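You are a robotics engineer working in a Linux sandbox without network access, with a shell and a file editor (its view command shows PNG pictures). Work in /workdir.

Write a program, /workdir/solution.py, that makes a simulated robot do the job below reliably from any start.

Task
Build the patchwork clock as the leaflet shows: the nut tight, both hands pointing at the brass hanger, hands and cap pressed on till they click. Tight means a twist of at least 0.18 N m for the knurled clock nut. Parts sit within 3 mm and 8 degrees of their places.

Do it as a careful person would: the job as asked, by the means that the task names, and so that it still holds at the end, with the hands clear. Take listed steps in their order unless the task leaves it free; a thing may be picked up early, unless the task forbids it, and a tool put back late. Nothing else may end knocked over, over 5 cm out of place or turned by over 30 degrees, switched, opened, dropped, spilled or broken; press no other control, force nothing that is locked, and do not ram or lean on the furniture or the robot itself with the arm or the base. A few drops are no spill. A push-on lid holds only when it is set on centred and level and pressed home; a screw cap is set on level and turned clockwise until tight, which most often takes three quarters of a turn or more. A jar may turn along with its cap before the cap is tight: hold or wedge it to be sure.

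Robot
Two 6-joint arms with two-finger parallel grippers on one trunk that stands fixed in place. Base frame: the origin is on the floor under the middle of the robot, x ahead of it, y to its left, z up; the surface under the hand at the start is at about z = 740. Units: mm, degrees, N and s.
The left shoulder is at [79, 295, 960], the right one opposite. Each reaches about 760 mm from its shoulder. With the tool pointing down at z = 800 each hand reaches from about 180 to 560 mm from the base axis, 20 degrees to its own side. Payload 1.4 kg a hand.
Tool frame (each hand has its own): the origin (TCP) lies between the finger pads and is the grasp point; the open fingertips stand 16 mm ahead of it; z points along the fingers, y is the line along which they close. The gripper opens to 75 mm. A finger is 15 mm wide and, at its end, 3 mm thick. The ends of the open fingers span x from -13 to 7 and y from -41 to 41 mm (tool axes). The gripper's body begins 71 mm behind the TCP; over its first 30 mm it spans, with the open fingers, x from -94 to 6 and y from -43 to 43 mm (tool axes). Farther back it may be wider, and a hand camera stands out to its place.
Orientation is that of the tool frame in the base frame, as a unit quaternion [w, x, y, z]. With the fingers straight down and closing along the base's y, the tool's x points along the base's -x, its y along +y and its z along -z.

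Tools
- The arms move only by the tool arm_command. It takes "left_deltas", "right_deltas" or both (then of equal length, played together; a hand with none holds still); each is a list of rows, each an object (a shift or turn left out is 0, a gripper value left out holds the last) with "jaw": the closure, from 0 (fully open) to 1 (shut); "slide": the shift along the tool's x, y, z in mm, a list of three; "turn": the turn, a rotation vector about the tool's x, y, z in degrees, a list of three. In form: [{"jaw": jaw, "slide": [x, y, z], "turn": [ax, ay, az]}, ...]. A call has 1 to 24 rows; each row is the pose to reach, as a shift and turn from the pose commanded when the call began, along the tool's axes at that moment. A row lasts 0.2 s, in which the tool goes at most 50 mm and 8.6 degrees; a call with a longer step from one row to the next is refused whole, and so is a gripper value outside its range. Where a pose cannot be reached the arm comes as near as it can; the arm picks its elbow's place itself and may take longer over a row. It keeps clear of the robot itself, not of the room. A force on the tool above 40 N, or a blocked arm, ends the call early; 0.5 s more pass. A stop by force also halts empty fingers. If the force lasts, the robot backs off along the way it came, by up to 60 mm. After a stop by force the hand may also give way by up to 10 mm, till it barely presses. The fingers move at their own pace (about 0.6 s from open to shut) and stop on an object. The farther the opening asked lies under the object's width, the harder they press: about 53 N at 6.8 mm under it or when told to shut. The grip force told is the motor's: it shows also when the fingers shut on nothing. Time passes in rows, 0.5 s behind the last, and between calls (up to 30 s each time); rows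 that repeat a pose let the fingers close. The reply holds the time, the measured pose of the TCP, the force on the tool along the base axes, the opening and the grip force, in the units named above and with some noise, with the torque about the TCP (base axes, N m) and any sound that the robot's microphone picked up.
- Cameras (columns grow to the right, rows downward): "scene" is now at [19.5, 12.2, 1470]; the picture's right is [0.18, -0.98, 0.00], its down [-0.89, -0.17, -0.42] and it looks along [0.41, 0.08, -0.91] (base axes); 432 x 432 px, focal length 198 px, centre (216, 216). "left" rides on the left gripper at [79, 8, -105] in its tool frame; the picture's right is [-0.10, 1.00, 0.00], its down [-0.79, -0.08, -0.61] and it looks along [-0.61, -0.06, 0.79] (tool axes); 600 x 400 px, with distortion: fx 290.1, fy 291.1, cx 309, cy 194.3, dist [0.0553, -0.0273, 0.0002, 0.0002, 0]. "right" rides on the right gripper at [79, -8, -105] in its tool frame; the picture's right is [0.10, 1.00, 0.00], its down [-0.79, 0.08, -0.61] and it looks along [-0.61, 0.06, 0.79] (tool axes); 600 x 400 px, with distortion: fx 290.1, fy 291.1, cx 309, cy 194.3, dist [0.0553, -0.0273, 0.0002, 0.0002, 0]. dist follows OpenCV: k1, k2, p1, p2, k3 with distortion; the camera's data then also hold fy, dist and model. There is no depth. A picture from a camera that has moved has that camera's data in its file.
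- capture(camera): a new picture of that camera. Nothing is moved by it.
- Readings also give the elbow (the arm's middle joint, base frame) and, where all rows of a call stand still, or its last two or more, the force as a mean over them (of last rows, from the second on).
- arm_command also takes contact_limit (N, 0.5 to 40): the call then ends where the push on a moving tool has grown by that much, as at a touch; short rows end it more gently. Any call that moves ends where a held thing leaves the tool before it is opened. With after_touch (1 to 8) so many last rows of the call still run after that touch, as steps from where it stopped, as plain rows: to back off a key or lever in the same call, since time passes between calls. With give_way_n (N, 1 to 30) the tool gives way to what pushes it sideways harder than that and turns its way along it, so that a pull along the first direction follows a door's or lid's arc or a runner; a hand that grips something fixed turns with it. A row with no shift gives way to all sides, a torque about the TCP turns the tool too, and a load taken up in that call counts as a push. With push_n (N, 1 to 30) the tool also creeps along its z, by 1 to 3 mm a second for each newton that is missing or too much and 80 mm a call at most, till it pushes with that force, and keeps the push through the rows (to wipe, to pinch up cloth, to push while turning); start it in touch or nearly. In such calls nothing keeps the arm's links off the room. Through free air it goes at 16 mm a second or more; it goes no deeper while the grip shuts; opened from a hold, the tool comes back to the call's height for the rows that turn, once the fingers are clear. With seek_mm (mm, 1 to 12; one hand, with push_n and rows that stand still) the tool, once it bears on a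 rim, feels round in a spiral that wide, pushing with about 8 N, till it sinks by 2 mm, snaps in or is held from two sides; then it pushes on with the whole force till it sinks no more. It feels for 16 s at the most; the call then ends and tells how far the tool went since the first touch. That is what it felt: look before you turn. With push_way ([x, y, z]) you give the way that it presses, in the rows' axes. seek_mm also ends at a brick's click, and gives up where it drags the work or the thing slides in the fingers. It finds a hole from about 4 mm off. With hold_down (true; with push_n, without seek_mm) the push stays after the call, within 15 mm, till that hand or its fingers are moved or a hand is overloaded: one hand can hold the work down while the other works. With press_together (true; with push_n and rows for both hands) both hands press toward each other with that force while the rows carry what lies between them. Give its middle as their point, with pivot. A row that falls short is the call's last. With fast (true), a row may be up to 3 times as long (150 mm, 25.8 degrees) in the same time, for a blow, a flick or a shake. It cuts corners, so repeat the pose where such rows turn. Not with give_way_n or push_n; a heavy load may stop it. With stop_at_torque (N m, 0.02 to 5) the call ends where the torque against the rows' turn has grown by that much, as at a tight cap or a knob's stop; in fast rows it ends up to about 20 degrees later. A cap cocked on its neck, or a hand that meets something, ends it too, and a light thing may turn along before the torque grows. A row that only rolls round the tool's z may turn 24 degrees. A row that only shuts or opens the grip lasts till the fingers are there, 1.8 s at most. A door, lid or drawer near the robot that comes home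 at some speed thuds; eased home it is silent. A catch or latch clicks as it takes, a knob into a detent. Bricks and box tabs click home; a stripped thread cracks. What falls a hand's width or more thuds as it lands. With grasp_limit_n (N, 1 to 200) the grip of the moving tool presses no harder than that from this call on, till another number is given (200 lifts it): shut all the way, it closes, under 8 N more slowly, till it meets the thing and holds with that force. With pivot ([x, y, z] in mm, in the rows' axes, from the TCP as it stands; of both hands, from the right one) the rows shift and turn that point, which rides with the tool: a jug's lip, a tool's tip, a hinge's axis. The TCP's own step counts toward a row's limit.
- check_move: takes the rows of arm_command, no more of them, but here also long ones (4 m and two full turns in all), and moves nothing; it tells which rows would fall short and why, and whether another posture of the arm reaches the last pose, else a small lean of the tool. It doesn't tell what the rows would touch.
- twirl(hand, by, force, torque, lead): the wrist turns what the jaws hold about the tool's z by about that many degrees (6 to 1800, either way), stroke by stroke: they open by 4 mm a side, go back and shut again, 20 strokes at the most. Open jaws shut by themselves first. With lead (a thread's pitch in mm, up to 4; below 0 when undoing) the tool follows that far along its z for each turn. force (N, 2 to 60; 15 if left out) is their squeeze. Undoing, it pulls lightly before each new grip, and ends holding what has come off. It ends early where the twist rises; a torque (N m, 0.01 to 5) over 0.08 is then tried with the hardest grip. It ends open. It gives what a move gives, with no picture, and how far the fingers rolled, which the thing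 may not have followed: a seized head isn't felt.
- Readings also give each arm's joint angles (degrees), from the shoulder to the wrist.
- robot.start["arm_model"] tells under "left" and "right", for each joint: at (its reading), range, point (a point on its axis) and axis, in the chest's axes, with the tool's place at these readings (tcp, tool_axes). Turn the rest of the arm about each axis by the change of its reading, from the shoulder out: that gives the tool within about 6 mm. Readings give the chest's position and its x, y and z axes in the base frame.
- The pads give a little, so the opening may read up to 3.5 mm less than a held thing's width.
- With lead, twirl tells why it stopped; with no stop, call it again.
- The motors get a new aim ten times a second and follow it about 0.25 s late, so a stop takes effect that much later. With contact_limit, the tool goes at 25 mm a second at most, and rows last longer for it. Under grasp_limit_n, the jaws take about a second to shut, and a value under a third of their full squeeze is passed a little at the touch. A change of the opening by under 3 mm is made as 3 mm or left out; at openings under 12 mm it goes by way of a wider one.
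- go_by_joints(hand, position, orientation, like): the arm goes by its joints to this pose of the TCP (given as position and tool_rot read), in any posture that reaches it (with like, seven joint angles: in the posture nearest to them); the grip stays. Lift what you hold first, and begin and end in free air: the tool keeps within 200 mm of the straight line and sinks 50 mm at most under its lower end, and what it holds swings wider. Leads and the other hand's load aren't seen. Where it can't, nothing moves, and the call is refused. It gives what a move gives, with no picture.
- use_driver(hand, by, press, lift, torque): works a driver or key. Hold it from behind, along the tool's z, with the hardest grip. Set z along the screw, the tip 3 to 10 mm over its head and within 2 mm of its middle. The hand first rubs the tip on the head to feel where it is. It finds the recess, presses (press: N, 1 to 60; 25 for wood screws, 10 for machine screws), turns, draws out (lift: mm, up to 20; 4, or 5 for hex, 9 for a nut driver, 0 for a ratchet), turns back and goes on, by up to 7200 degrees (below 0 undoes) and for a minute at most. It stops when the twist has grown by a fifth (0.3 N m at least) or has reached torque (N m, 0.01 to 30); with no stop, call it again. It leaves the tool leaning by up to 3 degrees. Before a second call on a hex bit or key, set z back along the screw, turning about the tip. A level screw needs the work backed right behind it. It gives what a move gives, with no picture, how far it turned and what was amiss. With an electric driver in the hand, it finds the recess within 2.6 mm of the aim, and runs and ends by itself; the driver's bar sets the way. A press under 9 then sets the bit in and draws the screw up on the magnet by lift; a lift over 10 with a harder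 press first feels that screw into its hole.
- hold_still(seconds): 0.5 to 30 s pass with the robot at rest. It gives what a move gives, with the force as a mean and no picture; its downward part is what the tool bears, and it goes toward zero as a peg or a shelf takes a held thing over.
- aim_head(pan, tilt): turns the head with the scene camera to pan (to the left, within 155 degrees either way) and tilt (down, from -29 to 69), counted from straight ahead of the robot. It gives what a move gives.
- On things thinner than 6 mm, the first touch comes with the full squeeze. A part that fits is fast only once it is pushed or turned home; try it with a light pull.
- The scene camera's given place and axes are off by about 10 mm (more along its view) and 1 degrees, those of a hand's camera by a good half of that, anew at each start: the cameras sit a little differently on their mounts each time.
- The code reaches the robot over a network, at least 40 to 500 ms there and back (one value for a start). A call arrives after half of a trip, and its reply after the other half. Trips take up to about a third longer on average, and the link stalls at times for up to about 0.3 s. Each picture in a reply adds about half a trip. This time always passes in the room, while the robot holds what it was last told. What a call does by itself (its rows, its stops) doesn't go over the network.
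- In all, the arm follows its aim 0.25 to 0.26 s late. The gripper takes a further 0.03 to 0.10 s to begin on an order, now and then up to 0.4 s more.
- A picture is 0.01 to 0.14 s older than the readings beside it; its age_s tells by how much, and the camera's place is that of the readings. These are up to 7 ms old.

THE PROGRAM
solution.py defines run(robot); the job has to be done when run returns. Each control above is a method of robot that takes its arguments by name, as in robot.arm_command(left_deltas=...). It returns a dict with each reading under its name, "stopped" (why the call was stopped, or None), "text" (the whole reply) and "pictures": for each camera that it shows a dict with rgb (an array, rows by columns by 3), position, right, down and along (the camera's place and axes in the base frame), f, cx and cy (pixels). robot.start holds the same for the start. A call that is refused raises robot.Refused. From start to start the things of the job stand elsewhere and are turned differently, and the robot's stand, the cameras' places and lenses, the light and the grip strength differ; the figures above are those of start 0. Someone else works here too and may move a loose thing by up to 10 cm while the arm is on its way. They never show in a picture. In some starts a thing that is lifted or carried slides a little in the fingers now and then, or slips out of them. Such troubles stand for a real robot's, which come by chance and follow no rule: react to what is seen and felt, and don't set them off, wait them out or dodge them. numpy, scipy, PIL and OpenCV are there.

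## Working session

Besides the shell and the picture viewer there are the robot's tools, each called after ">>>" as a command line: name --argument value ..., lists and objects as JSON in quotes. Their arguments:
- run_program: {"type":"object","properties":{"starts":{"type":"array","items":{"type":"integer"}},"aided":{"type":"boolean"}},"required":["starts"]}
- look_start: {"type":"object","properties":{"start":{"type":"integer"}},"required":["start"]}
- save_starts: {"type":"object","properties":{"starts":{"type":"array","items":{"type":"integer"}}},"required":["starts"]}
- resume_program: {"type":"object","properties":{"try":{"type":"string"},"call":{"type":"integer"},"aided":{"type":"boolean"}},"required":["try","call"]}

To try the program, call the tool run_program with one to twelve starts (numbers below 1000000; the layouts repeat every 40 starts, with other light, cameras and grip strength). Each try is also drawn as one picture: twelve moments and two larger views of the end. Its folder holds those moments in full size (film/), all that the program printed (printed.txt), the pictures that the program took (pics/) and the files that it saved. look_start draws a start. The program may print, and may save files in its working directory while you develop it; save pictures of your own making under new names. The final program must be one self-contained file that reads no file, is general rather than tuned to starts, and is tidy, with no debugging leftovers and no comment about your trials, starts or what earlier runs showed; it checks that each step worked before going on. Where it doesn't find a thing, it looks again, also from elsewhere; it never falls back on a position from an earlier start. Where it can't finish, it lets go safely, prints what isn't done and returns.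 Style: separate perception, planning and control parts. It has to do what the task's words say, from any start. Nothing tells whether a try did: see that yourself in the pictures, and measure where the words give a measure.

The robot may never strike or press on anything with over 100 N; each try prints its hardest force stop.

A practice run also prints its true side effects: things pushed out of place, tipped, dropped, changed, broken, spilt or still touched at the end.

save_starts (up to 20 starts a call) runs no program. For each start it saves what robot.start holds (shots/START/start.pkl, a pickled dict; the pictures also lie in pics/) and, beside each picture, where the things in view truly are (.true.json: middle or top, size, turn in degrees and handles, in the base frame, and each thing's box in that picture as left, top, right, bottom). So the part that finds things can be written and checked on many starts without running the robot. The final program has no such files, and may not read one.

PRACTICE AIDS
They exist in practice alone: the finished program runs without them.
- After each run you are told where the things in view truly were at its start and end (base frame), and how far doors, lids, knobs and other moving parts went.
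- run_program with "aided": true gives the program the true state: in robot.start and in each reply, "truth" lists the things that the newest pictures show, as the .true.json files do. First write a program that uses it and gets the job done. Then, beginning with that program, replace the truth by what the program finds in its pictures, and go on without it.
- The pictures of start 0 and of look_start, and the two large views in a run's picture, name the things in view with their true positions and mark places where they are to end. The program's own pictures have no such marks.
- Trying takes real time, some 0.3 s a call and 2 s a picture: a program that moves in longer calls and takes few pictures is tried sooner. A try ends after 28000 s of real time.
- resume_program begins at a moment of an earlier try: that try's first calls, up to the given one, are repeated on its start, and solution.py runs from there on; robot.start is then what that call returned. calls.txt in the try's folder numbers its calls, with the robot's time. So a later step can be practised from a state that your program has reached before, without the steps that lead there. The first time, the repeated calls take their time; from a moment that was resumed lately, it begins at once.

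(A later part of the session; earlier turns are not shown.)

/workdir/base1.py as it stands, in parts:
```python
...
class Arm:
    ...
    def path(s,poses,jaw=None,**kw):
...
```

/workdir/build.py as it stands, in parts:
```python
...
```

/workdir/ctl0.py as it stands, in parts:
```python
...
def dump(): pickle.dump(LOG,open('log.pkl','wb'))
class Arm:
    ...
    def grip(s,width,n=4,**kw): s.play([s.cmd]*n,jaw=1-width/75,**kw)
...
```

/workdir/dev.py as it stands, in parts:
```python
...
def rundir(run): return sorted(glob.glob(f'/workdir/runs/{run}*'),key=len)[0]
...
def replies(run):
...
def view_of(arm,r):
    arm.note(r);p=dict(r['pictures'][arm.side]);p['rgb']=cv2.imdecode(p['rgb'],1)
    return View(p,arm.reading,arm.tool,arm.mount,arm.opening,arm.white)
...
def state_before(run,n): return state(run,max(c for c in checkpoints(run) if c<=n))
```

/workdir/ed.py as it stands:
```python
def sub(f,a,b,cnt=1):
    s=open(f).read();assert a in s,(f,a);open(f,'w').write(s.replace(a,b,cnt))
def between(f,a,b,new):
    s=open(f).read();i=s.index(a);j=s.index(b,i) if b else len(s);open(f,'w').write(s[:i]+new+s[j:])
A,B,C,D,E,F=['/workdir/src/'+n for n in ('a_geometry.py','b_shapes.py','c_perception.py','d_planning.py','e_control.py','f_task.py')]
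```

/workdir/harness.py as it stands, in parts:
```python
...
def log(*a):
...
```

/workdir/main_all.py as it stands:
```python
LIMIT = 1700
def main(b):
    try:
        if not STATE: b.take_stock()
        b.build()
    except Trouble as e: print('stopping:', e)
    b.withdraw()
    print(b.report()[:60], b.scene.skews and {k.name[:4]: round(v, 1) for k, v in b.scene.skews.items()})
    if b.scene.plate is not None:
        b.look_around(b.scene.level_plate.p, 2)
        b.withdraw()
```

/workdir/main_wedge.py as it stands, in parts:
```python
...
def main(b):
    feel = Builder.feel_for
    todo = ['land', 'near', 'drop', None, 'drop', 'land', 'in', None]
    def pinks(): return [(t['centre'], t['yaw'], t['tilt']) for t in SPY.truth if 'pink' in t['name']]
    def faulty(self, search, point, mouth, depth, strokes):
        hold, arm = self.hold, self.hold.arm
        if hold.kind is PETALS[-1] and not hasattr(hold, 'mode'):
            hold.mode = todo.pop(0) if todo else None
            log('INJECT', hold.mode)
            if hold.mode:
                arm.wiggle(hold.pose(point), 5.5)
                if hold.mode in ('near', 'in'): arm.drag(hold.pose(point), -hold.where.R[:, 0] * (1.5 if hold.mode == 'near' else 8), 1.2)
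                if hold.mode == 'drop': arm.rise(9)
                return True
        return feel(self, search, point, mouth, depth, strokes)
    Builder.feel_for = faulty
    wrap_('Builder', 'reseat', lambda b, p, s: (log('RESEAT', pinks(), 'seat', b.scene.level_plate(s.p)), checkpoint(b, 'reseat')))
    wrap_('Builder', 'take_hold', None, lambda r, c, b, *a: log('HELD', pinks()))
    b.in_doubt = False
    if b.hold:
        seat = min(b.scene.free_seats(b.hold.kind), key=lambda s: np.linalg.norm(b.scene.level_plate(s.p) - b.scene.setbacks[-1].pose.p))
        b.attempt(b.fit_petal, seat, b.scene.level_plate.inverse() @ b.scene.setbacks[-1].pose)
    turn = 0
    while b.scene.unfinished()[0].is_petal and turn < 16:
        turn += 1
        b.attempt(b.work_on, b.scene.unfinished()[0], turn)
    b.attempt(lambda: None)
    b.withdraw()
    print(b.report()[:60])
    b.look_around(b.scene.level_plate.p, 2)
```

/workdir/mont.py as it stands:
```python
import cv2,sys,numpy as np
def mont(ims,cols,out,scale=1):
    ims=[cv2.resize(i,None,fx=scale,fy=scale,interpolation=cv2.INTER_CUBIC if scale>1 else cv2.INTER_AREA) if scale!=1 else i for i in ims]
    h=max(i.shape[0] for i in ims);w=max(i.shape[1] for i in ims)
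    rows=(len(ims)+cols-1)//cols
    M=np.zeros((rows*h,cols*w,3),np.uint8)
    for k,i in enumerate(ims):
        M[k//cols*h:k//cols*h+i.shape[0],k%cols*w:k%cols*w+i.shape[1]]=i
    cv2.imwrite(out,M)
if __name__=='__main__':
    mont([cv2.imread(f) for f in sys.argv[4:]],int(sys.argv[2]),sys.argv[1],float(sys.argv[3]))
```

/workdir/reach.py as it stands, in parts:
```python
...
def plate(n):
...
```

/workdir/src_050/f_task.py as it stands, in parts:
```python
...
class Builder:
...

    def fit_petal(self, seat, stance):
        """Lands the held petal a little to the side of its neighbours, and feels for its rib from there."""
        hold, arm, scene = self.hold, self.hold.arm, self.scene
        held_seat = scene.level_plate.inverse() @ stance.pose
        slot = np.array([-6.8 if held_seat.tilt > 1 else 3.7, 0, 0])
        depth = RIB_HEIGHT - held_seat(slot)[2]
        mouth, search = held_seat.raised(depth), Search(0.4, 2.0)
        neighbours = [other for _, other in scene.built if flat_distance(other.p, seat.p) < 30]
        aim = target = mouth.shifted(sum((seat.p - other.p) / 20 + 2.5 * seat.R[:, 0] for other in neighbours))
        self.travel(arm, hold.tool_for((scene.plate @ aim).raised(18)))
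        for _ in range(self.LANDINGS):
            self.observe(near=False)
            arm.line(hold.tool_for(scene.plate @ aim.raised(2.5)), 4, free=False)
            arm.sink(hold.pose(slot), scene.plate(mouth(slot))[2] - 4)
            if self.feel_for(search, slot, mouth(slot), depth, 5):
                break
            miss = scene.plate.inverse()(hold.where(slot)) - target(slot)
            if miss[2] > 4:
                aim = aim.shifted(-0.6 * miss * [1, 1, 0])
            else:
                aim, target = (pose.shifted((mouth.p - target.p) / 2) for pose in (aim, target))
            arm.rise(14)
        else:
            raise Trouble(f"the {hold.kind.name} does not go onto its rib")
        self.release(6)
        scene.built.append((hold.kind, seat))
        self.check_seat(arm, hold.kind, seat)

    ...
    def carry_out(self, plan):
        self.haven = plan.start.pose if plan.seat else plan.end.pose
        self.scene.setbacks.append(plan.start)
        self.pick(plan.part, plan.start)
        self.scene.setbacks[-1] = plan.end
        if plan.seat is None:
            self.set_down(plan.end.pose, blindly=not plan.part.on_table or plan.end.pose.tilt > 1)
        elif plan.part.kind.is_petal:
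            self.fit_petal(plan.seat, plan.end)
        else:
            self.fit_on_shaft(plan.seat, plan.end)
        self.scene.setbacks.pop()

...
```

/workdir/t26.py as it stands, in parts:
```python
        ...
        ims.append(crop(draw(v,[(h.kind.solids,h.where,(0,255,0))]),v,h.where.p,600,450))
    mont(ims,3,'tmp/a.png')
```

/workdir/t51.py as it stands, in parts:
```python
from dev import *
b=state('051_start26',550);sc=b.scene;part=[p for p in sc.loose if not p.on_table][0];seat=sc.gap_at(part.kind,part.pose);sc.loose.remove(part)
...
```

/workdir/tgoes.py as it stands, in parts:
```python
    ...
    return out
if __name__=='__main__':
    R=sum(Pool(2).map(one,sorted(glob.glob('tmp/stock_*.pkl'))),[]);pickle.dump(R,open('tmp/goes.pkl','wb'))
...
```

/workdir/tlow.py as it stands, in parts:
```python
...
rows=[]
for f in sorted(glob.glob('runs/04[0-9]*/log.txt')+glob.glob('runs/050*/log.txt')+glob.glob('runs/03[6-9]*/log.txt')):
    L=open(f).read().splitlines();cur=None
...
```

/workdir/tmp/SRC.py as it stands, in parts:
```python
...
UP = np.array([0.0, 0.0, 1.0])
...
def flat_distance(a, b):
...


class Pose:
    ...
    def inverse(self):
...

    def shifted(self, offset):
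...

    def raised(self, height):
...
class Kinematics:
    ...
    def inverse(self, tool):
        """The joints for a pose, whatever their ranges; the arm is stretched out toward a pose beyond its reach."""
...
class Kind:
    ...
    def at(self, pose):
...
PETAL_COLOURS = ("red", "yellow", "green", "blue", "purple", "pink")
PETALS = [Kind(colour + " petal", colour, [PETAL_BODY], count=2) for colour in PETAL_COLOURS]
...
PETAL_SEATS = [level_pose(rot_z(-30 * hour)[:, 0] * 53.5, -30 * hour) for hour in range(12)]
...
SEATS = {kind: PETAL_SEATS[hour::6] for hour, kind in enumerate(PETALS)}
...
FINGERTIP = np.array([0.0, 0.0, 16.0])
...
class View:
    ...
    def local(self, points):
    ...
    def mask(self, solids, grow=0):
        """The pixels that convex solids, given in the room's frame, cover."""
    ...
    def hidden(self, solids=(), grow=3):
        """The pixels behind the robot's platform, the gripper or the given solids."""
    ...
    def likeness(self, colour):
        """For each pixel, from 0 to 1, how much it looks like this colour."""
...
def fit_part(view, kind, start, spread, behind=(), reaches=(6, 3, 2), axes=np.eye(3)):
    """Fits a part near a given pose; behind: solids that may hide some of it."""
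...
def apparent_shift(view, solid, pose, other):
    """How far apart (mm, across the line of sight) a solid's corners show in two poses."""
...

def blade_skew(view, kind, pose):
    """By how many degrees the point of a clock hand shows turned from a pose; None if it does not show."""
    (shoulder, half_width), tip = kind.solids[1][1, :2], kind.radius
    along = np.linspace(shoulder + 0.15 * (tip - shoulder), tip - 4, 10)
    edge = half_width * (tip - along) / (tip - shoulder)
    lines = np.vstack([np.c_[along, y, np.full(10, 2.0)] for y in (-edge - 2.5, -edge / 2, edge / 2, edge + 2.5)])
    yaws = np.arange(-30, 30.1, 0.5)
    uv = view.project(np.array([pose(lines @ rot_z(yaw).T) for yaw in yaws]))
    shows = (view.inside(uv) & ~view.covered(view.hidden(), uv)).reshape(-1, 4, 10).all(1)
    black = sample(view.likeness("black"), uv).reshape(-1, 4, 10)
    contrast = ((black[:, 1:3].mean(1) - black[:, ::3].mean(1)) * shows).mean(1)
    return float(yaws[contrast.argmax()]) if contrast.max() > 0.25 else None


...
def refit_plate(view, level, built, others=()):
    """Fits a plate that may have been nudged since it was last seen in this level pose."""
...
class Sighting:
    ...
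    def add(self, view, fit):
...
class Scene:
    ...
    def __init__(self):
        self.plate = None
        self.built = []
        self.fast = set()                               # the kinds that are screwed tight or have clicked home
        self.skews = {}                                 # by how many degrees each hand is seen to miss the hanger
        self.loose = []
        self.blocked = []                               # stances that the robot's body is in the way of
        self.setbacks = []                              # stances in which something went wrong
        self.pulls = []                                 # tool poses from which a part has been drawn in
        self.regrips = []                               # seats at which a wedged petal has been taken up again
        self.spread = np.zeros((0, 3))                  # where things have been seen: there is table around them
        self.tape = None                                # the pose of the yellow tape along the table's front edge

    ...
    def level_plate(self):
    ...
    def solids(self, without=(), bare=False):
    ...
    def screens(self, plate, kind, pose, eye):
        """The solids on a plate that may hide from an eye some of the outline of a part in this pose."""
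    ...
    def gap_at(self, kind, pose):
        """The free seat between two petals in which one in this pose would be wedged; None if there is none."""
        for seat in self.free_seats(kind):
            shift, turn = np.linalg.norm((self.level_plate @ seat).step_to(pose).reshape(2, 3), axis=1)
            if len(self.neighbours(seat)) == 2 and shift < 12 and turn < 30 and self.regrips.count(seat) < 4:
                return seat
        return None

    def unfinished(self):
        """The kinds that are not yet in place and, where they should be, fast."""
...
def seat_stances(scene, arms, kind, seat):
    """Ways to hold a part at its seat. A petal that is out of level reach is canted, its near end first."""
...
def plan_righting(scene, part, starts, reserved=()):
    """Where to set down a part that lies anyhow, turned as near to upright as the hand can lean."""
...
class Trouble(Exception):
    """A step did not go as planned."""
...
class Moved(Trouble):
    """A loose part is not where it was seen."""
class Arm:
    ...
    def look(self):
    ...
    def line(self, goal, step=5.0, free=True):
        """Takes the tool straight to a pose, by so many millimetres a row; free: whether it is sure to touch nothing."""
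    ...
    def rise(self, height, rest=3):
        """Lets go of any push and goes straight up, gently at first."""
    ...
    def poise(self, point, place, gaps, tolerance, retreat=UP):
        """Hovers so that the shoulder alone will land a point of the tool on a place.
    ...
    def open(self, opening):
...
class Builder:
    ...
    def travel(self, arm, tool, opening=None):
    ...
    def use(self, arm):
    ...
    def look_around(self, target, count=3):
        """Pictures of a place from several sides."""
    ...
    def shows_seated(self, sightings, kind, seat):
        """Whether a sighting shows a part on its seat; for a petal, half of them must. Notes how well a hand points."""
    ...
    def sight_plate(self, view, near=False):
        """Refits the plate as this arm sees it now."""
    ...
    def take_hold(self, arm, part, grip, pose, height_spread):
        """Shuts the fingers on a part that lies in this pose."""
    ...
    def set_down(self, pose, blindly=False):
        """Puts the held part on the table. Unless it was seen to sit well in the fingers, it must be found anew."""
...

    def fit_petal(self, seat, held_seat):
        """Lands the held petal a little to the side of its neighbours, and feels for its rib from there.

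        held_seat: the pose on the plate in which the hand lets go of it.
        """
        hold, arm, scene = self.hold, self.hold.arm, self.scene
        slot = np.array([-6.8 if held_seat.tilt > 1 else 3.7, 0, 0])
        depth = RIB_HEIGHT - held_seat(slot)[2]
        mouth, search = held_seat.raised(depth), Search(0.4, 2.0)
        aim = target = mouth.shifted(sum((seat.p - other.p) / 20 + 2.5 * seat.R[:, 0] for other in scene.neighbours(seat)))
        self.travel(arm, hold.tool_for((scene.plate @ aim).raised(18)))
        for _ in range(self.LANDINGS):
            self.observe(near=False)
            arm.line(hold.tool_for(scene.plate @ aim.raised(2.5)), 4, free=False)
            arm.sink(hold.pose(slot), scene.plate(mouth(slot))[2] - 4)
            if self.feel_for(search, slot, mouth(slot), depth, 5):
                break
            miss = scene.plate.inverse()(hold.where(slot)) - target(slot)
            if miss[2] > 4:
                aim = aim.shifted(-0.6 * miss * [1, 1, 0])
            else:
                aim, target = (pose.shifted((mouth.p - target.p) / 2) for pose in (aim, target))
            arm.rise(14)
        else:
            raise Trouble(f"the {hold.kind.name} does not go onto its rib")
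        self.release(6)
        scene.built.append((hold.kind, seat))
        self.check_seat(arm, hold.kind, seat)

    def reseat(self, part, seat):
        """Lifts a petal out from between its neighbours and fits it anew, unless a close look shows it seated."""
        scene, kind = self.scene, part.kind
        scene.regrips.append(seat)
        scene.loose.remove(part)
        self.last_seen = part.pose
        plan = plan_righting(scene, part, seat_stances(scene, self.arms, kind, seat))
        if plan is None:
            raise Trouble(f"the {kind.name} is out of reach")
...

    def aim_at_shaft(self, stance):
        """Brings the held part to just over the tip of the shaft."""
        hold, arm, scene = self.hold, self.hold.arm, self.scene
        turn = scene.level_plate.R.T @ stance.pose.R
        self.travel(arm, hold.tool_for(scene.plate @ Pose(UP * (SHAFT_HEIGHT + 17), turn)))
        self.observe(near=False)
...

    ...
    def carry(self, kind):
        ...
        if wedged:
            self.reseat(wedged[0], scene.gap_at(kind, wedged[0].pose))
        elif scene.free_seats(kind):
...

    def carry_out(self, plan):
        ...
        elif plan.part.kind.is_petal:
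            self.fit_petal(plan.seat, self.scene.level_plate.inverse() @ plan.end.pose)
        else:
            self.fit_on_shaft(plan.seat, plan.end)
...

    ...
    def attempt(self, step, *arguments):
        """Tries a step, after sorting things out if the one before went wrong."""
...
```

```bash
cd /workdir; W=230 ./lg 052_start26 "INJECT|RESEAT|HELD|TROUBLE|PLAN|SEATED pink|FELT|STRAYS|squeeze" | head -90; W=200 ./lg 052_start26 "fit pink|SEATED pink" 551 560
```

```text
[532 1166s] INJECT land
[538 1176s] SEATED pink petal False 1 
[538 1176s] TROUBLE in fit_petal the pink petal does not seem to sit in its place
[551 1209s] RESEAT [([322.0, -7.0, 775.0], 119.0, 10, ([510.0, 470.0, 746.0], -3.0, 0] seat [325.6 -3.34 763.5 ]
[553 1218s] SEATED pink petal False 1 
[553 1218s] TROUBLE in reseat the pink petal is no longer there
[562 1241s] STRAYS pink petal [([320.28, -4.85, 767.03], 10, -150]
[562 1241s] RESEAT [([322.0, -7.0, 775.0], 119.0, 10, ([510.0, 470.0, 746.0], -3.0, 0] seat [327.17 -5.22 763.5 ]
[564 1247s] SEATED pink petal False 1 
[571 1261s] squeeze 57.8
[571 1261s] HELD [([329.0, -3.0, 770.0], 121.0, 0, ([510.0, 470.0, 746.0], -3.0, 0]
[577 1273s] INJECT near
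[584 1286s] SEATED pink petal False 1 
[584 1286s] TROUBLE in fit_petal the pink petal does not seem to sit in its place
[607 1353s] STRAYS purple petal [([344.84, -22.15, 763.13], 2, -117]
[607 1353s] RESEAT [([325.0, -6.0, 775.0], 123.0, 10, ([510.0, 470.0, 746.0], -3.0, 0] seat [325.6 -3.93 763.5 ]
[613 1371s] SEATED pink petal False 1 
[619 1384s] squeeze 58.7
[619 1384s] HELD [([326.0, -6.0, 775.0], 123.0, 10, ([510.0, 470.0, 746.0], -3.0, 0]
[625 1398s] INJECT drop
[633 1412s] SEATED pink petal False 1 
[633 1412s] TROUBLE in fit_petal the pink petal does not seem to sit in its place
[640 1429s] RESEAT [([321.0, -8.0, 775.0], 122.0, 10, ([510.0, 470.0, 746.0], -3.0, 0] seat [327.91 -1.61 763.5 ]
[642 1439s] SEATED pink petal False 1 
[651 1458s] squeeze 58.4
[651 1458s] HELD [([328.0, -5.0, 774.0], 122.0, 7, ([510.0, 470.0, 746.0], -3.0, 0]
[657 1470s] INJECT None
[674 1503s] FELT False [-2.42 -1.51 1.1 ] TRUE [3.5 1.6 6. ] 3 tilt 2
[681 1516s] FELT False [ 2.2 -2.79 4.8 ] TRUE [ 0. 3.7 10. ] 4 tilt 9
[703 1560s] FELT False [-2.63 -0.53 1.74] TRUE [ 2.4 -0.1 7. ] 4 tilt 4
[725 1602s] FELT False [-1.3 -0.46 1.84] TRUE [1.6 0.4 7. ] 4 tilt 4
[727 1606s] TROUBLE in fit_petal the pink petal does not go onto its rib
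[752 1670s] STRAYS pink petal [([386.14, 300.39, 740.03], 2, -87]
[752 1670s] PLAN (pink petal, left, lean, 30, exact, True, cramp 0, from, [386.14, 300.39, 740. ], to, [326.81, -4.57, 763.5 ], seat, q, [ -1., 20., 53., -12., 2., -3.], [-47., 28., 31., 3., -7., 10.] 0.1s
[762 1694s] squeeze 58.1
[762 1694s] HELD [([386.0, 300.0, 746.0], -178.0, 0, ([510.0, 470.0, 746.0], -3.0, 0]
[770 1711s] INJECT drop
[778 1724s] SEATED pink petal False 1 
[778 1724s] TROUBLE in fit_petal the pink petal does not seem to sit in its place
[786 1743s] PLAN (pink petal, right, lean, 30, exact, False, cramp 0, from, [328.61, -4.35, 768.9 ], to, [ 329.92, -159.86, 740.9 ], RELAY, q, [ 39., 38., 11., 36., 30., -80.], [ 26., 20., 57., -16., 3., -3.] 0.3s
[792 1765s] TROUBLE in sight_part the pink petal is no longer there
[798 1782s] STRAYS pink petal [([319.68, -4.96, 768.31], 13, -150]
[798 1782s] PLAN (pink petal, right, lean, 10, exact, False, cramp 0, from, [319.68, -4.96, 768.31], to, [ 329.87, -159.9 , 740. ], RELAY, q, [ 55., 40., 8., 35., -5., -41.], [27., 30., 33., 18., 1., -3.] 0.3s
[807 1805s] squeeze 57.1
[807 1805s] HELD [([320.0, -5.0, 776.0], 119.0, 12, ([510.0, 470.0, 746.0], -3.0, 0]
[822 1840s] STRAYS pink petal [([ 330.11, -163.05, 735.18], 3, 144]
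[822 1840s] PLAN (pink petal, right, lean, 15, exact, True, cramp 0, from, [ 330.11, -163.05, 740. ], to, [326.35, -6.25, 763.5 ], seat, q, [ 26., 25., 40., 13., 7., -27.], [ 46., 39., 8., 40., 15., -74.] 0.2s
[824 1847s] TROUBLE in sight_part the pink petal has moved
[824 1847s] PLAN (pink petal, right, lean, 15, exact, True, cramp 0, from, [ 336.1 , -216.49, 740. ], to, [326.35, -6.25, 763.5 ], seat, q, [ 15., 24., 42., 15., 11., -44.], [ 46., 39., 8., 40., 15., -74.] 0.1s
[833 1865s] squeeze 58.1
[833 1865s] HELD [([337.0, -218.0, 746.0], 62.0, 0, ([510.0, 470.0, 746.0], -3.0, 0]
[840 1879s] INJECT land
[846 1889s] SEATED pink petal False 1 
[846 1889s] TROUBLE in fit_petal the pink petal does not seem to sit in its place
[859 1922s] PLAN (pink petal, right, lean, 20, exact, False, cramp 0, from, [325.85, -2.41, 768.9 ], to, [ 330.08, -160.14, 740.28], RELAY, q, [ 50., 43., 1., 54., -18., 110.], [26., 23., 46., 2., 2., -3.] 0.3s
[865 1944s] TROUBLE in sight_part the pink petal is no longer there
[872 1965s] STRAYS pink petal [([321.68, -5.39, 762.95], 16, -153]
[872 1965s] SEATED pink petal False 3 
[872 1965s] PLAN (pink petal, left, lean, 30, exact, True, cramp 0, from, [513.51, 469.94, 740. ], to, [416.71, 50.64, 763.5 ], seat, q, [ 23., 45., 7., 12., -12., 23.], [-32., 34., 21., 9., -14., 24.] 0.4s
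[887 2001s] squeeze 58.1
[887 2001s] HELD [([324.0, -11.0, 776.0], 120.0, 14, ([510.0, 468.0, 746.0], -3.0, 0]
[895 2020s] INJECT in
[902 2032s] SEATED pink petal False 1 
[902 2032s] TROUBLE in fit_petal the pink petal does not seem to sit in its place
[913 2057s] RESEAT [([324.0, -11.0, 775.0], 121.0, 15, ([420.0, 54.0, 776.0], -59.0, 0] seat [417.08 51.28 763.5 ]
[915 2065s] SEATED pink petal False 1 
[921 2079s] squeeze 58.4
[921 2079s] HELD [([324.0, -11.0, 775.0], 121.0, 14, ([419.0, 53.0, 776.0], -59.0, 0]
[927 2092s] INJECT None
[944 2131s] FELT False [ 0.19 0.56 -0.31] TRUE [1.1 0.7 6. ] -1 tilt 1
[966 2178s] FELT False [0.37 1.26 0.11] TRUE [1.7 1.5 6. ] -1 tilt 2
[988 2223s] FELT False [0.39 1.39 0.06] TRUE [1.7 1.5 6. ] -0 tilt 2
[1010 2270s] FELT False [0.14 1.46 0.02] TRUE [1.1 0.7 6. ] -0 tilt 2
[1012 2274s] TROUBLE in fit_petal the pink petal does not go onto its rib
[1038 2342s] STRAYS pink petal [([383.65, 300.01, 739.92], 3, 90]
[1038 2342s] PLAN (pink petal, left, lean, 15, exact, True, cramp 0, from, [383.65, 300.01, 740. ], to, [417.08, 50.35, 763.5 ], seat, q, [-0., 27., 37., 13., 0., -0.], [-35., 43., 1., 33., -7., 23.] 0.5s
[1046 2362s] squeeze 58.1
[1046 2362s] HELD [([322.0, -10.0, 775.0], 119.0, 10, ([384.0, 301.0, 746.0], 0.0, 0]
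[1053 2376s] INJECT None
[1070 2410s] FELT False [-0.81 -0.64 -2.69] TRUE [ 0.6 -0.2 3. ] -1 tilt 1
[1092 2453s] FELT False [-1.24 -1.07 -2.69] TRUE [ 0.6 -0.2 3. ] -0 tilt 2
[1111 2492s] FELT True [-1.35 -0.9 -2.88] TRUE [-0.2 0.3 3. ] -0 tilt 1
[1116 2499s] SEATED pink petal True 1 
[1116 2499s] PLAN None 0.4s
[1116 2499s] TROUBLE in pull_in the pink petal is out of reach
[1126 2524s] SEATED pink petal True 3 
[553 1218s] fit pink petal ag 0.46 n 34 vis 0.70 [2.77 1.84 2.63] [-0.45 5.6 -5.11]
[553 1218s] fit pink petal ag 0.11 n 7 vis 0.60 [-0.03 0.25 0.24] [ 0.07 -0.2 0.19]
[553 1218s] SEATED pink petal False 1 
[553 1218s] fit pink petal ag 0.33 n 23 vis 0.65 [ 2.23 -0.9 0.04] [-0.73 3.49 -3.58]
```

```bash
cd /workdir && python - <<'EOF'
from ed import *
sub(F,'''    def fit_petal(self, seat, held_seat):
        """Lands the held petal a little to the side of its neighbours, and feels for its rib from there.

        held_seat: the pose on the plate in which the hand lets go of it.
        """
        hold, arm, scene = self.hold, self.hold.arm, self.scene
''','''    def fit_petal(self, seat, stance):
        """Lands the held petal a little to the side of its neighbours, and feels for its rib from there."""
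        hold, arm, scene = self.hold, self.hold.arm, self.scene
        held_seat = scene.level_plate.inverse() @ stance.pose
''')
sub(F,'''            self.fit_petal(plan.seat, self.scene.level_plate.inverse() @ plan.end.pose)
''','''            self.fit_petal(plan.seat, plan.end)
''')
between(F,'''    def reseat(self, part, seat):''','''    def aim_at_shaft(self, stance):''','''    def lift_out(self, part, seat):
        """Takes a wedged petal from between its neighbours onto the table, unless a close look shows it seated."""
        scene, kind = self.scene, part.kind
        scene.lift_outs.append(seat)
        scene.loose.remove(part)
        self.last_seen = part.pose
        plan = plan_righting(scene, part, seat_stances(scene, self.arms, kind, seat))
        if plan is None:
            raise Trouble(f"the {kind.name} is out of reach")
        arm, grip, self.haven = plan.start.arm, plan.start.grip, plan.end.pose
        perch = (scene.level_plate.inverse() @ plan.start.pose).shifted(4 * seat.R[:, 0] + 3 * UP)
        scene.setbacks.append(plan.start)
        self.use(arm)
        self.travel(arm, plan.start.hover, grip.opening)
        view = arm.look()
        self.sight_plate(view)
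        if self.shows_seated([(view, scene.plate)], kind, seat):
            scene.built.append((kind, seat))
            return
        if colour_share(view, kind, scene.plate @ perch) < 0.25:
            raise Moved(f"the {kind.name} is no longer there")
        arm.line((scene.plate @ perch @ grip.tool).raised(16), 7)
        self.sight_plate(arm.look(), near=True)
        tool = scene.plate @ perch @ grip.tool
        arm.line(tool.raised(6), 3)
        arm.poise(FINGERTIP, tool(FINGERTIP), (-1.0, 1.0), 1.0)
        self.take_hold(arm, part, grip, scene.plate @ perch, 1.5)
        arm.rise(24, 1)
        self.set_down(self.haven, blindly=True)

''')
sub(F,'self.reseat(wedged[0]','self.lift_out(wedged[0]')
sub(D,'''        self.regrips = []                               # seats at which a wedged petal has been taken up again
''','''        self.lift_outs = []                             # seats at which the hand has gone for a wedged petal
''')
sub(D,'self.regrips.count(seat) < 4','self.lift_outs.count(seat) < 4')
sub(C,'''def blade_skew(view, kind, pose):''','''def colour_share(view, kind, pose):
    """How much of the open picture within a part's outline has that part's colour."""
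    within = view.mask(kind.at(pose)) & ~view.hidden()
    return float(view.likeness(kind.colour)[within].sum() / (within.sum() + 1))


def blade_skew(view, kind, pose):''')
EOF
python lint.py | grep -v "unused local"; awk 'length>124' src/*.py
cat > t52.py <<'EOF'
from dev import *
run='052_start26';R=replies(run);pink=PETALS[-1];ims=[]
for n in (538,553,564,584,613,633,642,778,846,902,915,1116):
    b=state_before(run,n);r=R[n];arm=b.arms['right' in r['pictures']];v=view_of(arm,r);sc=b.scene
    P=refit_plate(v,sc.level_plate,sc.built).pose
    print(n,arm.side,[round(colour_share(v,pink,P@s.shifted(4*s.R[:,0]+3*UP)),2) for s in SEATS[pink]])
    ims.append(cv2.resize(v.raw[40:330,130:490,::-1],None,fx=1.1,fy=1.1))
mont(ims,4,'tmp/a.png')
import glob
# how much of its colour a seated petal shows in the hover view, by kind
from collections import defaultdict
S=defaultdict(list)
for run in ('046_start81','046_start85','046_start89','046_start92','046_start95','046_start99'):
    R=replies(run)
    for l in open(rundir(run)+'/log.txt'):
        m=_re.match(r'\[(\d+) .*SEATED (\w+) petal True 1 ',l)
        if m:
            n=int(m[1]);kind=PETALS[PETAL_COLOURS.index(m[2])];b=state_before(run,n);r=R[n]
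            if r['name']!='capture': continue
            arm=b.arms['right' in r['pictures']];v=view_of(arm,r);sc=b.scene;P=refit_plate(v,sc.level_plate,sc.built).pose
            s=min(SEATS[kind],key=lambda s:flat_distance(P(s.p),v.tool(FINGERTIP)))
            S[m[2]].append(round(colour_share(v,kind,P@s.shifted(4*s.R[:,0]+3*UP)),2))
for k,x in S.items(): print(k,sorted(x))
EOF
sed -i 's/^from dev import \*$/from dev import *\nimport re as _re/' t52.py; time python t52.py
```

```text
unused: []
unknown attrs: []
538 right [0.68, 0.01]
553 left [0.64, 0.01]
564 right [0.63, 0.01]
584 right [0.66, 0.01]
613 left [0.61, 0.01]
633 left [0.6, 0.01]
642 left [0.64, 0.01]
778 left [0.67, 0.01]
846 right [0.76, 0.01]
902 left [0.54, 0.65]
915 left [0.56, 0.69]
1116 left [0.58, 0.64]
red [0.79, 0.79, 0.79, 0.8, 0.8, 0.8, 0.81, 0.81, 0.81, 0.82, 0.82, 0.82]
yellow [0.6, 0.69, 0.69, 0.69, 0.69, 0.7, 0.72, 0.72, 0.77, 0.79, 0.79, 0.83]
green [0.64, 0.68, 0.68, 0.68, 0.69, 0.7, 0.82, 0.82, 0.83, 0.84, 0.84, 0.84]
blue [0.61, 0.65, 0.65, 0.66, 0.66, 0.7, 0.75, 0.77, 0.79, 0.83, 0.83, 0.83]
purple [0.62, 0.63, 0.63, 0.63, 0.64, 0.65, 0.65, 0.67, 0.75, 0.76, 0.76, 0.77]
pink [0.48, 0.55, 0.56, 0.57, 0.57, 0.6, 0.62, 0.62, 0.62, 0.62, 0.62, 0.63]
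real	0m33.488s
user	0m31.328s
sys	0m1.296s
```

View /workdir/tmp/a.png

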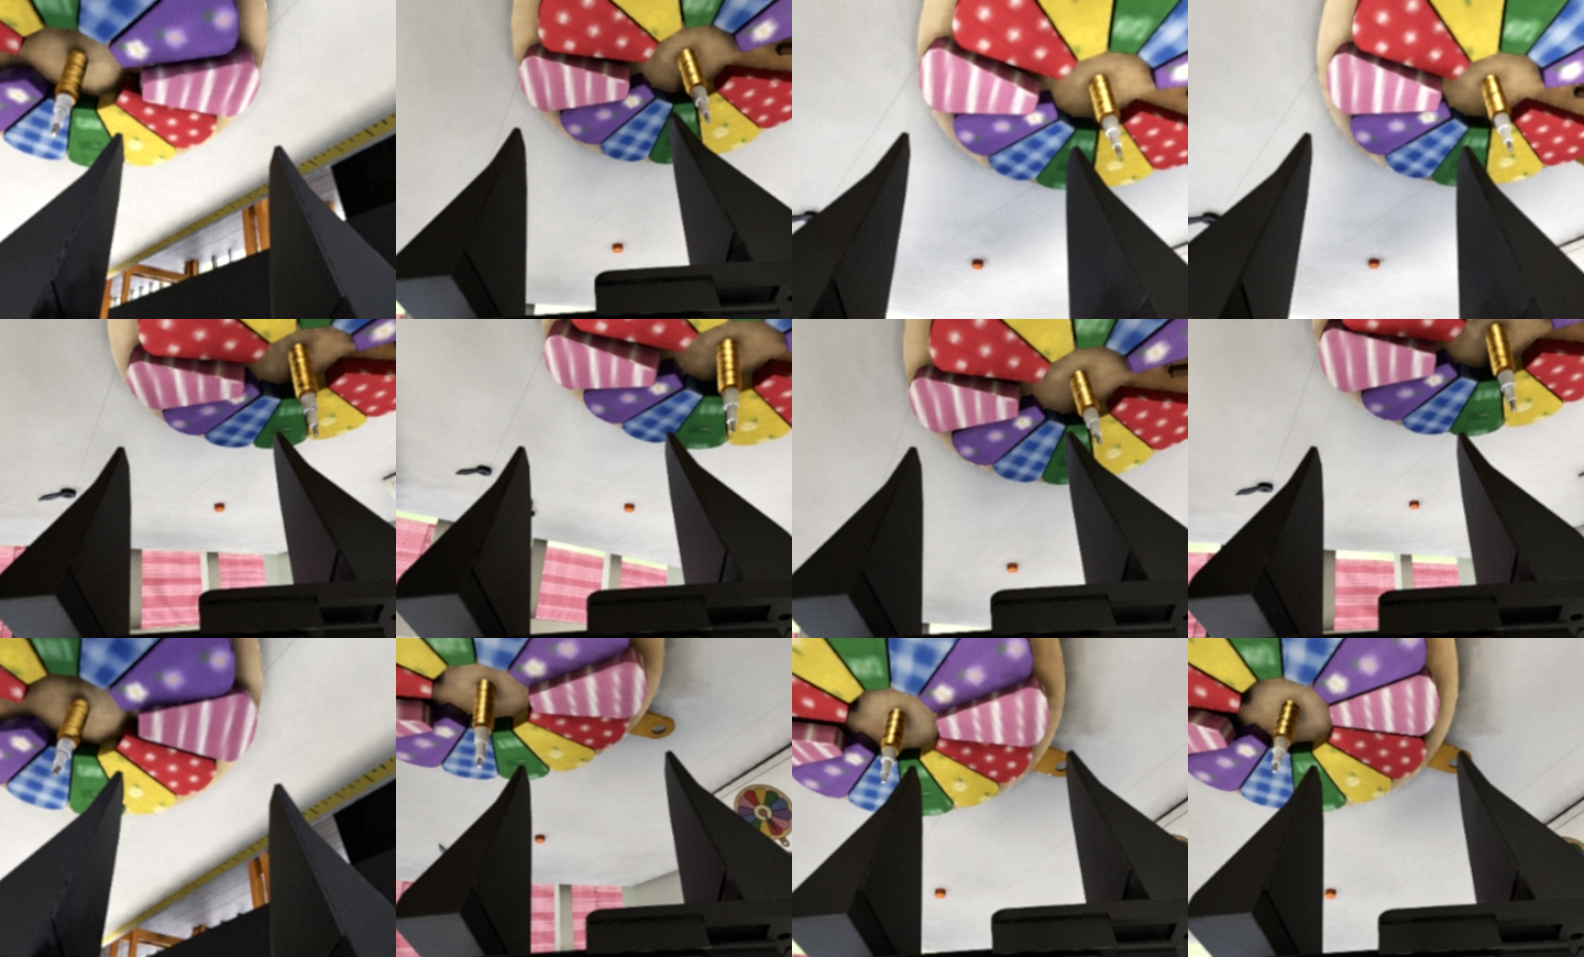

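```bash
cd /workdir && python - <<'EOF'
from ed import *
f='main_wedge.py'
sub(f,"todo = ['land', 'near', 'drop', None, 'drop', 'land', 'in', None]","todo = ['land', 'near', None]")
sub(f,"'reseat', lambda","'lift_out', lambda")
sub(f,"b.attempt(b.fit_petal, seat, b.scene.level_plate.inverse() @ b.scene.setbacks[-1].pose)","b.attempt(b.fit_petal, seat, b.scene.setbacks[-1])")
sub(f,"while b.scene.unfinished()[0].is_petal and turn < 16:","while len(b.scene.built) < 11 and turn < 8:")
sub(f,"    b.attempt(lambda: None)\n","")
sub(f,"    b.look_around(b.scene.level_plate.p, 2)\n","")
EOF
./build.py main_wedge.py 050_start26:528
```

```text
(no output)
```

>>> resume_program --try "050_start26" --call 528 --aided true

```text
start 26: the program ran to its end; ended at 1386 s after 96 calls; force stops 0; side effects: none; picture: runs/053_start26/film.png
truly, at the start (base frame, mm): clock back plate middle [395.0, 25.0, 777.0], turned -90.0 degrees; red fabric petal middle [227.0, 52.0, 746.0], turned -134.0 degrees; yellow fabric petal middle [271.0, 226.0, 746.0], turned 10.0 degrees; green fabric petal middle [461.0, -355.0, 746.0], turned -58.0 degrees; blue fabric petal middle [364.0, 334.0, 746.0], turned -106.0 degrees; purple fabric petal middle [220.0, -75.0, 746.0], turned 83.0 degrees; pink fabric petal middle [388.0, -162.0, 746.0], turned 54.0 degrees; red fabric petal middle [554.0, 103.0, 746.0], turned 123.0 degrees; yellow fabric petal middle [551.0, -111.0, 746.0], turned 7.0 degrees; green fabric petal middle [254.0, 385.0, 746.0], turned -132.0 degrees; blue fabric petal middle [391.0, -481.0, 746.0], turned -12.0 degrees; purple fabric petal middle [214.0, -174.0, 746.0], turned -174.0 degrees; pink fabric petal middle [510.0, 470.0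, 746.0], turned -3.0 degrees; centre medallion middle [459.0, 221.0, 744.0], turned 16.0 degrees; knurled clock nut middle [488.0, 348.0, 744.0], turned 93.0 degrees; short hour hand middle [281.0, -284.0, 743.0], turned 143.0 degrees
truly, at the end (base frame, mm): clock back plate middle [389.0, 25.0, 777.0], turned -89.0 degrees; red fabric petal middle [427.0, 25.0, 770.0], turned -89.0 degrees; yellow fabric petal middle [420.0, -1.0, 770.0], turned -119.0 degrees; green fabric petal middle [347.0, 70.0, 770.0], turned 31.0 degrees; blue fabric petal middle [375.0, -29.0, 770.0], turned -179.0 degrees; purple fabric petal middle [348.0, -22.0, 770.0], turned 153.0 degrees; pink fabric petal middle [323.0, -3.0, 776.0], turned 121.0 degrees; red fabric petal middle [320.0, 24.0, 770.0], turned 91.0 degrees; yellow fabric petal middle [328.0, 50.0, 770.0], turned 60.0 degrees; green fabric petal middle [401.0, -21.0, 770.0], turned -149.0 degrees; blue fabric petal middle [373.0, 77.0, 770.0], turned 0.0 degrees; purple fabric petal middle [401.0, 71.0, 770.0], turned -29.0 degrees; pink fabric petal middle [510.0, 470.0, 746.0], turned -3.0 degrees; centre medallion middle [459.0, 221.0, 744.0], turned 16.0 degrees; knurled clock nut middle [488.0, 348.0, 744.0], turned 93.0 degrees; short hour hand middle [281.0, -284.0, 743.0], turned 143.0 degrees
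the pink petal does not seem to sit in its place; trying again
the pink petal does not seem to sit in its place; trying again
not done: fitting the pink petal, fitting the medallion, fit
calls 624 clock 1385.5 cpu 14
```

```bash
cd /workdir; W=230 ./lg 053_start26 "INJECT|RESEAT|HELD|TROUBLE|PLAN|SEATED pink|FELT|STRAYS|squeeze" | head -90; W=200 ./lg 053_start26 "fit pink|SEATED pink|plate " 598 624 | tail -30
```

```text
[532 1167s] INJECT land
[538 1177s] SEATED pink petal False 1 
[538 1177s] TROUBLE in fit_petal the pink petal does not seem to sit in its place
[550 1207s] RESEAT [([322.0, -7.0, 775.0], 122.0, 10, ([510.0, 470.0, 746.0], -3.0, 0] seat [325.89 -2.99 763.5 ]
[552 1216s] SEATED pink petal False 1 
[562 1238s] squeeze 57.8
[562 1238s] HELD [([328.0, -3.0, 770.0], 121.0, 0, ([510.0, 470.0, 746.0], -3.0, 0]
[578 1276s] STRAYS pink petal [([386.92, 299.95, 739.27], 2, -89]
[578 1276s] PLAN (pink petal, left, lean, 30, exact, True, cramp 0, from, [386.92, 299.95, 740. ], to, [327.61, -4.8 , 763.5 ], seat, q, [ -0., 20., 53., -12., 0., -1.], [-47., 28., 31., 3., -7., 10.] 0.1s
[587 1298s] squeeze 58.1
[587 1298s] HELD [([386.0, 299.0, 746.0], 180.0, 0, ([510.0, 470.0, 746.0], -3.0, 0]
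[595 1315s] INJECT near
[602 1327s] SEATED pink petal False 1 
[602 1327s] TROUBLE in fit_petal the pink petal does not seem to sit in its place
[613 1352s] RESEAT [([323.0, -3.0, 776.0], 121.0, 7, ([510.0, 470.0, 746.0], -3.0, 0] seat [326.75 -1.19 763.5 ]
[619 1373s] SEATED pink petal True 1 
[602 1327s] fit plate ag 0.67 n 250 vis 0.26
[602 1327s] plate [ 2.5 1.84 1.36 -0.2 -0.01 0.33]
[602 1327s] fit pink petal ag 0.60 n 41 vis 0.64 [1.9 2.72 1.36] [-2.26 -3.46 -1.2 ]
[602 1327s] fit pink petal ag 0.15 n 10 vis 0.58 [0.17 0. 0.03] [ 0.01 0.06 -0.06]
[602 1327s] SEATED pink petal False 1 
[613 1352s] fit plate ag 0.75 n 274 vis 0.44
[613 1352s] fit plate ag 0.72 n 152 vis 0.46
[613 1352s] fit plate ag 0.31 n 117 vis 0.45
[613 1352s] fit plate ag 0.75 n 275 vis 0.44
[613 1352s] fit plate ag 0.73 n 154 vis 0.46
[613 1352s] fit plate ag 0.71 n 273 vis 0.46
[619 1373s] fit plate ag 0.66 n 316 vis 0.38
[619 1373s] plate [ 0.32 -1.06 0.12 -0.34 -0.37 -0.42]
[619 1373s] fit pink petal ag 0.60 n 42 vis 0.64 [ 1.22 3.09 -1.19] [ 2.19 -7.61 -5.69]
[619 1373s] fit pink petal ag 0.51 n 36 vis 0.62 [-0.1 0.7 0.7] [ 0.2 -0.38 0.36]
[619 1373s] SEATED pink petal True 1 
```

```bash
cd /workdir && cat > tspill.py <<'EOF'
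from dev import *
import re
from multiprocessing import Pool
def spill(view,kind,pose):
    px=view.fx/view.local(pose.p)[2];like=view.likeness(kind.colour)>0.5
    inner,outer=(view.mask(kind.at(pose),int(round(g*px))) for g in (1.5,8))
    return float((like&outer&~inner&~view.hidden()).sum()/px**2)
def one(run):
    out=[];R=replies(run)
    for l in open(rundir(run)+'/log.txt'):
        m=re.match(r'\[(\d+) .*SEATED (\w+) petal (\w+) 1 ',l)
        if m:
            n=int(m[1]);kind=PETALS[PETAL_COLOURS.index(m[2])];r=R[n]
            if r['name']!='capture': continue
            try: b=state_before(run,n)
            except Exception: continue
            arm=b.arms['right' in r['pictures']];v=view_of(arm,r);sc=b.scene
            s=min(SEATS[kind],key=lambda s:flat_distance(sc.plate(s.p),v.tool(FINGERTIP)))
            if flat_distance(sc.plate(s.p),v.tool(FINGERTIP))>30: continue
            built=[x for x in sc.built if x[1] is not s]+[(kind,s)]
            P=refit_plate(v,sc.level_plate,built).pose
            T=[t for t in r.get('truth',[]) if m[2] in t['name']]
            z=min(T,key=lambda t:flat_distance(t['centre'],P(s.p)))['centre'][2] if T else None
            pose=P@s;beh=sc.screens(P,kind,pose,v.camera.p)
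            fit=fit_part(v,kind,pose,[1.5,1.5,1.5,3,3,3],beh,(8,4,2));close=fit_part(v,kind,pose,[.3,.3,.3,.5,.5,.5],beh,(2,2))
            out.append((run,n,m[2],m[3],z,round(spill(v,kind,pose),1),round(fit.agreement,2),round(close.agreement,2),round(apparent_shift(v,kind.solids[0],pose,fit.pose),1)))
    return out
if __name__=='__main__':
    runs=[os.path.basename(d) for p in ('051','052','053','050','046','042','041') for d in sorted(glob.glob(f'runs/{p}_*'))]
    R=sum(Pool(2).map(one,runs,1),[]);pickle.dump(R,open('tmp/spill.pkl','wb'))
    for r in R:
        if r[4] is not None and r[4]>771.5: print(r)
    for c in PETAL_COLOURS:
        x=np.array([r[5] for r in R if r[2]==c and r[4] is not None and r[4]<=771.5]);print(c,len(x),np.percentile(x,[50,90,97,100]))
    print([r for r in R if r[4] is not None and r[4]<=771.5 and r[5]>25][:30])
EOF
time python tspill.py
```

```text
('051_start26', 538, 'pink', 'False', 775.0, 162.6, 0.53, 0.12, 3.8)
('051_start26', 691, 'pink', 'False', 775.0, 199.6, 0.41, 0.15, 2.5)
('051_start26', 769, 'pink', 'False', 775.0, 117.3, 0.49, 0.15, 2.8)
('052_start26', 538, 'pink', 'False', 775.0, 184.8, 0.51, 0.15, 4.3)
('052_start26', 553, 'pink', 'False', 775.0, 196.3, 0.5, 0.09, 5.0)
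('052_start26', 564, 'pink', 'False', 775.0, 165.3, 0.38, 0.1, 6.0)
('052_start26', 584, 'pink', 'False', 775.0, 58.3, 0.49, 0.26, 2.6)
('052_start26', 613, 'pink', 'False', 775.0, 90.2, 0.28, 0.15, 1.9)
('052_start26', 633, 'pink', 'False', 775.0, 166.6, 0.43, 0.17, 3.4)
('052_start26', 642, 'pink', 'False', 775.0, 184.6, 0.41, 0.22, 2.4)
('052_start26', 778, 'pink', 'False', 776.0, 163.4, 0.5, 0.17, 4.3)
('052_start26', 846, 'pink', 'False', 776.0, 182.9, 0.5, 0.4, 3.6)
('052_start26', 902, 'pink', 'False', 776.0, 124.7, 0.69, 0.13, 4.4)
('052_start26', 915, 'pink', 'False', 776.0, 116.9, 0.72, 0.15, 3.0)
('053_start26', 538, 'pink', 'False', 775.0, 212.7, 0.47, 0.14, 5.1)
('053_start26', 552, 'pink', 'False', 775.0, 174.5, 0.43, 0.19, 3.9)
('053_start26', 602, 'pink', 'False', 776.0, 86.1, 0.59, 0.15, 4.2)
('053_start26', 619, 'pink', 'True', 776.0, 68.9, 0.57, 0.54, 1.6)
red 76 [0.   2.1  3.38 6.1 ]
yellow 76 [0.   0.   0.62 1.3 ]
green 76 [0. 0. 0. 0.]
blue 76 [0. 0. 0. 0.]
purple 77 [0.  0.3 0.9 1.3]
pink 77 [ 4.7  11.64 12.14 15.  ]
[]
real	1m22.378s
user	2m29.858s
sys	0m4.982s
```

```bash
cd /workdir && cat > tspill2.py <<'EOF'
from dev import *
import re
from multiprocessing import Pool
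def spill(view,kind,pose,least):
    px=view.fx/view.local(pose.p)[2];like=view.likeness(kind.colour)>0.5
    inner,outer=(view.mask(kind.at(pose),max(int(round(g*px)),least)) for g in (1.5,8))
    return float((like&outer&~inner&~view.hidden()).sum()/px**2)
def one(run):
    out=[];R=replies(run);done=set()
    for l in open(rundir(run)+'/log.txt'):
        m=re.match(r'\[(\d+) .*SEATED (\w+) petal (\w+) [23] ',l)
        if m and m[1] not in done:
            done.add(m[1]);n=int(m[1])
            try: b=state_before(run,n)
            except Exception: continue
            sc=b.scene;caps=[k for k in range(n-10,n+1) if k in R and R[k]['name']=='capture'][-3:]
            rows={}
            for k in caps:
                r=R[k];arm=b.arms['right' in r['pictures']];v=view_of(arm,r)
                T=[t for t in r.get('truth',[]) if 'petal' in t['name'] and t['centre'][2]>765]
                built=[(kind,s) for kind in PETALS for s in SEATS[kind] if any(kind.colour in t['name'] and flat_distance(t['centre'],sc.plate(s.p))<20 for t in T)]
                fit=refit_plate(v,sc.level_plate,built)
                if fit.agreement<0.5 or v.local(fit.pose.p)[2]<200: continue
                for kind,s in built:
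                    z=min((t for t in T if kind.colour in t['name']),key=lambda t:flat_distance(t['centre'],sc.plate(s.p)))['centre'][2]
                    rows.setdefault((kind.colour,PETAL_SEATS.index(s),z),[]).append([round(spill(v,kind,fit.pose@s,g)) for g in (1,2)])
            out+=[(run,n,*key,val) for key,val in rows.items()]
    return out
if __name__=='__main__':
    runs=[os.path.basename(d) for p in ('051','052','053','050','046','042','041') for d in sorted(glob.glob(f'runs/{p}_*'))]
    R=sum(Pool(2).map(one,runs,1),[]);pickle.dump(R,open('tmp/spill2.pkl','wb'))
    for r in R:
        if r[4]>771.5: print(r)
    for c in PETAL_COLOURS:
        x=np.array([v for r in R if r[2]==c and r[4]<=771.5 for v in r[5]]);print(c,len(x),np.percentile(x,[50,90,97,99,100],axis=0).T.tolist())
EOF
time python tspill2.py
```

```text
('051_start26', 550, 'pink', 5, 775.0, [[2, 2], [124, 124], [100, 39]])
('051_start26', 558, 'pink', 5, 775.0, [[3, 3], [117, 117], [93, 27]])
('051_start26', 566, 'pink', 5, 775.0, [[2, 2], [112, 112], [95, 39]])
('051_start26', 574, 'pink', 5, 775.0, [[122, 122], [93, 31], [54, 54]])
('051_start26', 582, 'pink', 5, 775.0, [[116, 116], [102, 38], [55, 55]])
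('051_start26', 591, 'pink', 5, 775.0, [[134, 66], [92, 92], [69, 69]])
('051_start26', 631, 'pink', 5, 775.0, [[115, 115], [100, 37], [55, 55]])
('051_start26', 640, 'pink', 5, 775.0, [[146, 72], [94, 94], [79, 79]])
('051_start26', 702, 'pink', 5, 775.0, [[201, 201], [167, 87], [134, 134]])
('051_start26', 777, 'pink', 5, 775.0, [[106, 106], [80, 27], [55, 55]])
('052_start26', 551, 'pink', 5, 775.0, [[157, 157], [127, 40], [104, 104]])
('052_start26', 597, 'pink', 5, 775.0, [[52, 52], [81, 36], [18, 18]])
('052_start26', 607, 'pink', 5, 775.0, [[49, 49], [125, 59], [29, 29]])
('052_start26', 640, 'pink', 5, 775.0, [[3, 3], [192, 192], [144, 76]])
('052_start26', 786, 'pink', 5, 776.0, [[185, 185], [149, 65], [154, 154]])
('052_start26', 859, 'pink', 5, 776.0, [[178, 178], [153, 64], [141, 141]])
('052_start26', 872, 'pink', 5, 776.0, [[156, 156], [113, 41], [138, 138]])
('052_start26', 913, 'pink', 5, 775.0, [[166, 166], [113, 43], [140, 140]])
('052_start26', 913, 'pink', 11, 776.0, [[10, 10], [170, 89], [2, 2]])
('052_start26', 1031, 'pink', 5, 775.0, [[158, 158], [139, 53], [100, 100]])
('052_start26', 1126, 'pink', 5, 775.0, [[3, 3], [150, 150], [133, 57]])
('053_start26', 550, 'pink', 5, 775.0, [[2, 2], [153, 153], [122, 44]])
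('053_start26', 613, 'pink', 5, 776.0, [[88, 88], [57, 28], [83, 83]])
('046_start85', 243, 'yellow', 7, 775.0, [[227, 227], [163, 163], [98, 98]])
('046_start85', 249, 'yellow', 7, 775.0, [[189, 189], [76, 76], [53, 8]])
('042_start40', 632, 'purple', 10, 775.0, [[51, 51], [64, 19], [117, 117]])
('042_start40', 646, 'purple', 10, 775.0, [[87, 29], [47, 47], [116, 116]])
red 672 [[2.0, 17.0, 62.870000000000005, 87.0, 109.0], [2.0, 12.0, 44.0, 64.44999999999982, 81.0]]
yellow 630 [[2.0, 22.100000000000023, 52.25999999999999, 69.71000000000004, 103.0], [2.0, 19.100000000000023, 47.25999999999999, 62.55000000000018, 81.0]]
green 603 [[0.0, 0.0, 0.0, 0.0, 3.0], [0.0, 0.0, 0.0, 0.0, 0.0]]
blue 573 [[0.0, 0.0, 0.0, 0.0, 3.0], [0.0, 0.0, 0.0, 0.0, 0.0]]
purple 546 [[0.0, 2.0, 3.0, 5.5499999999999545, 17.0], [0.0, 1.0, 2.0, 2.0, 11.0]]
pink 387 [[6.0, 12.0, 14.0, 17.0, 34.0], [6.0, 9.0, 10.0, 11.0, 17.0]]
real	1m44.649s
user	3m12.349s
sys	0m4.982s
```

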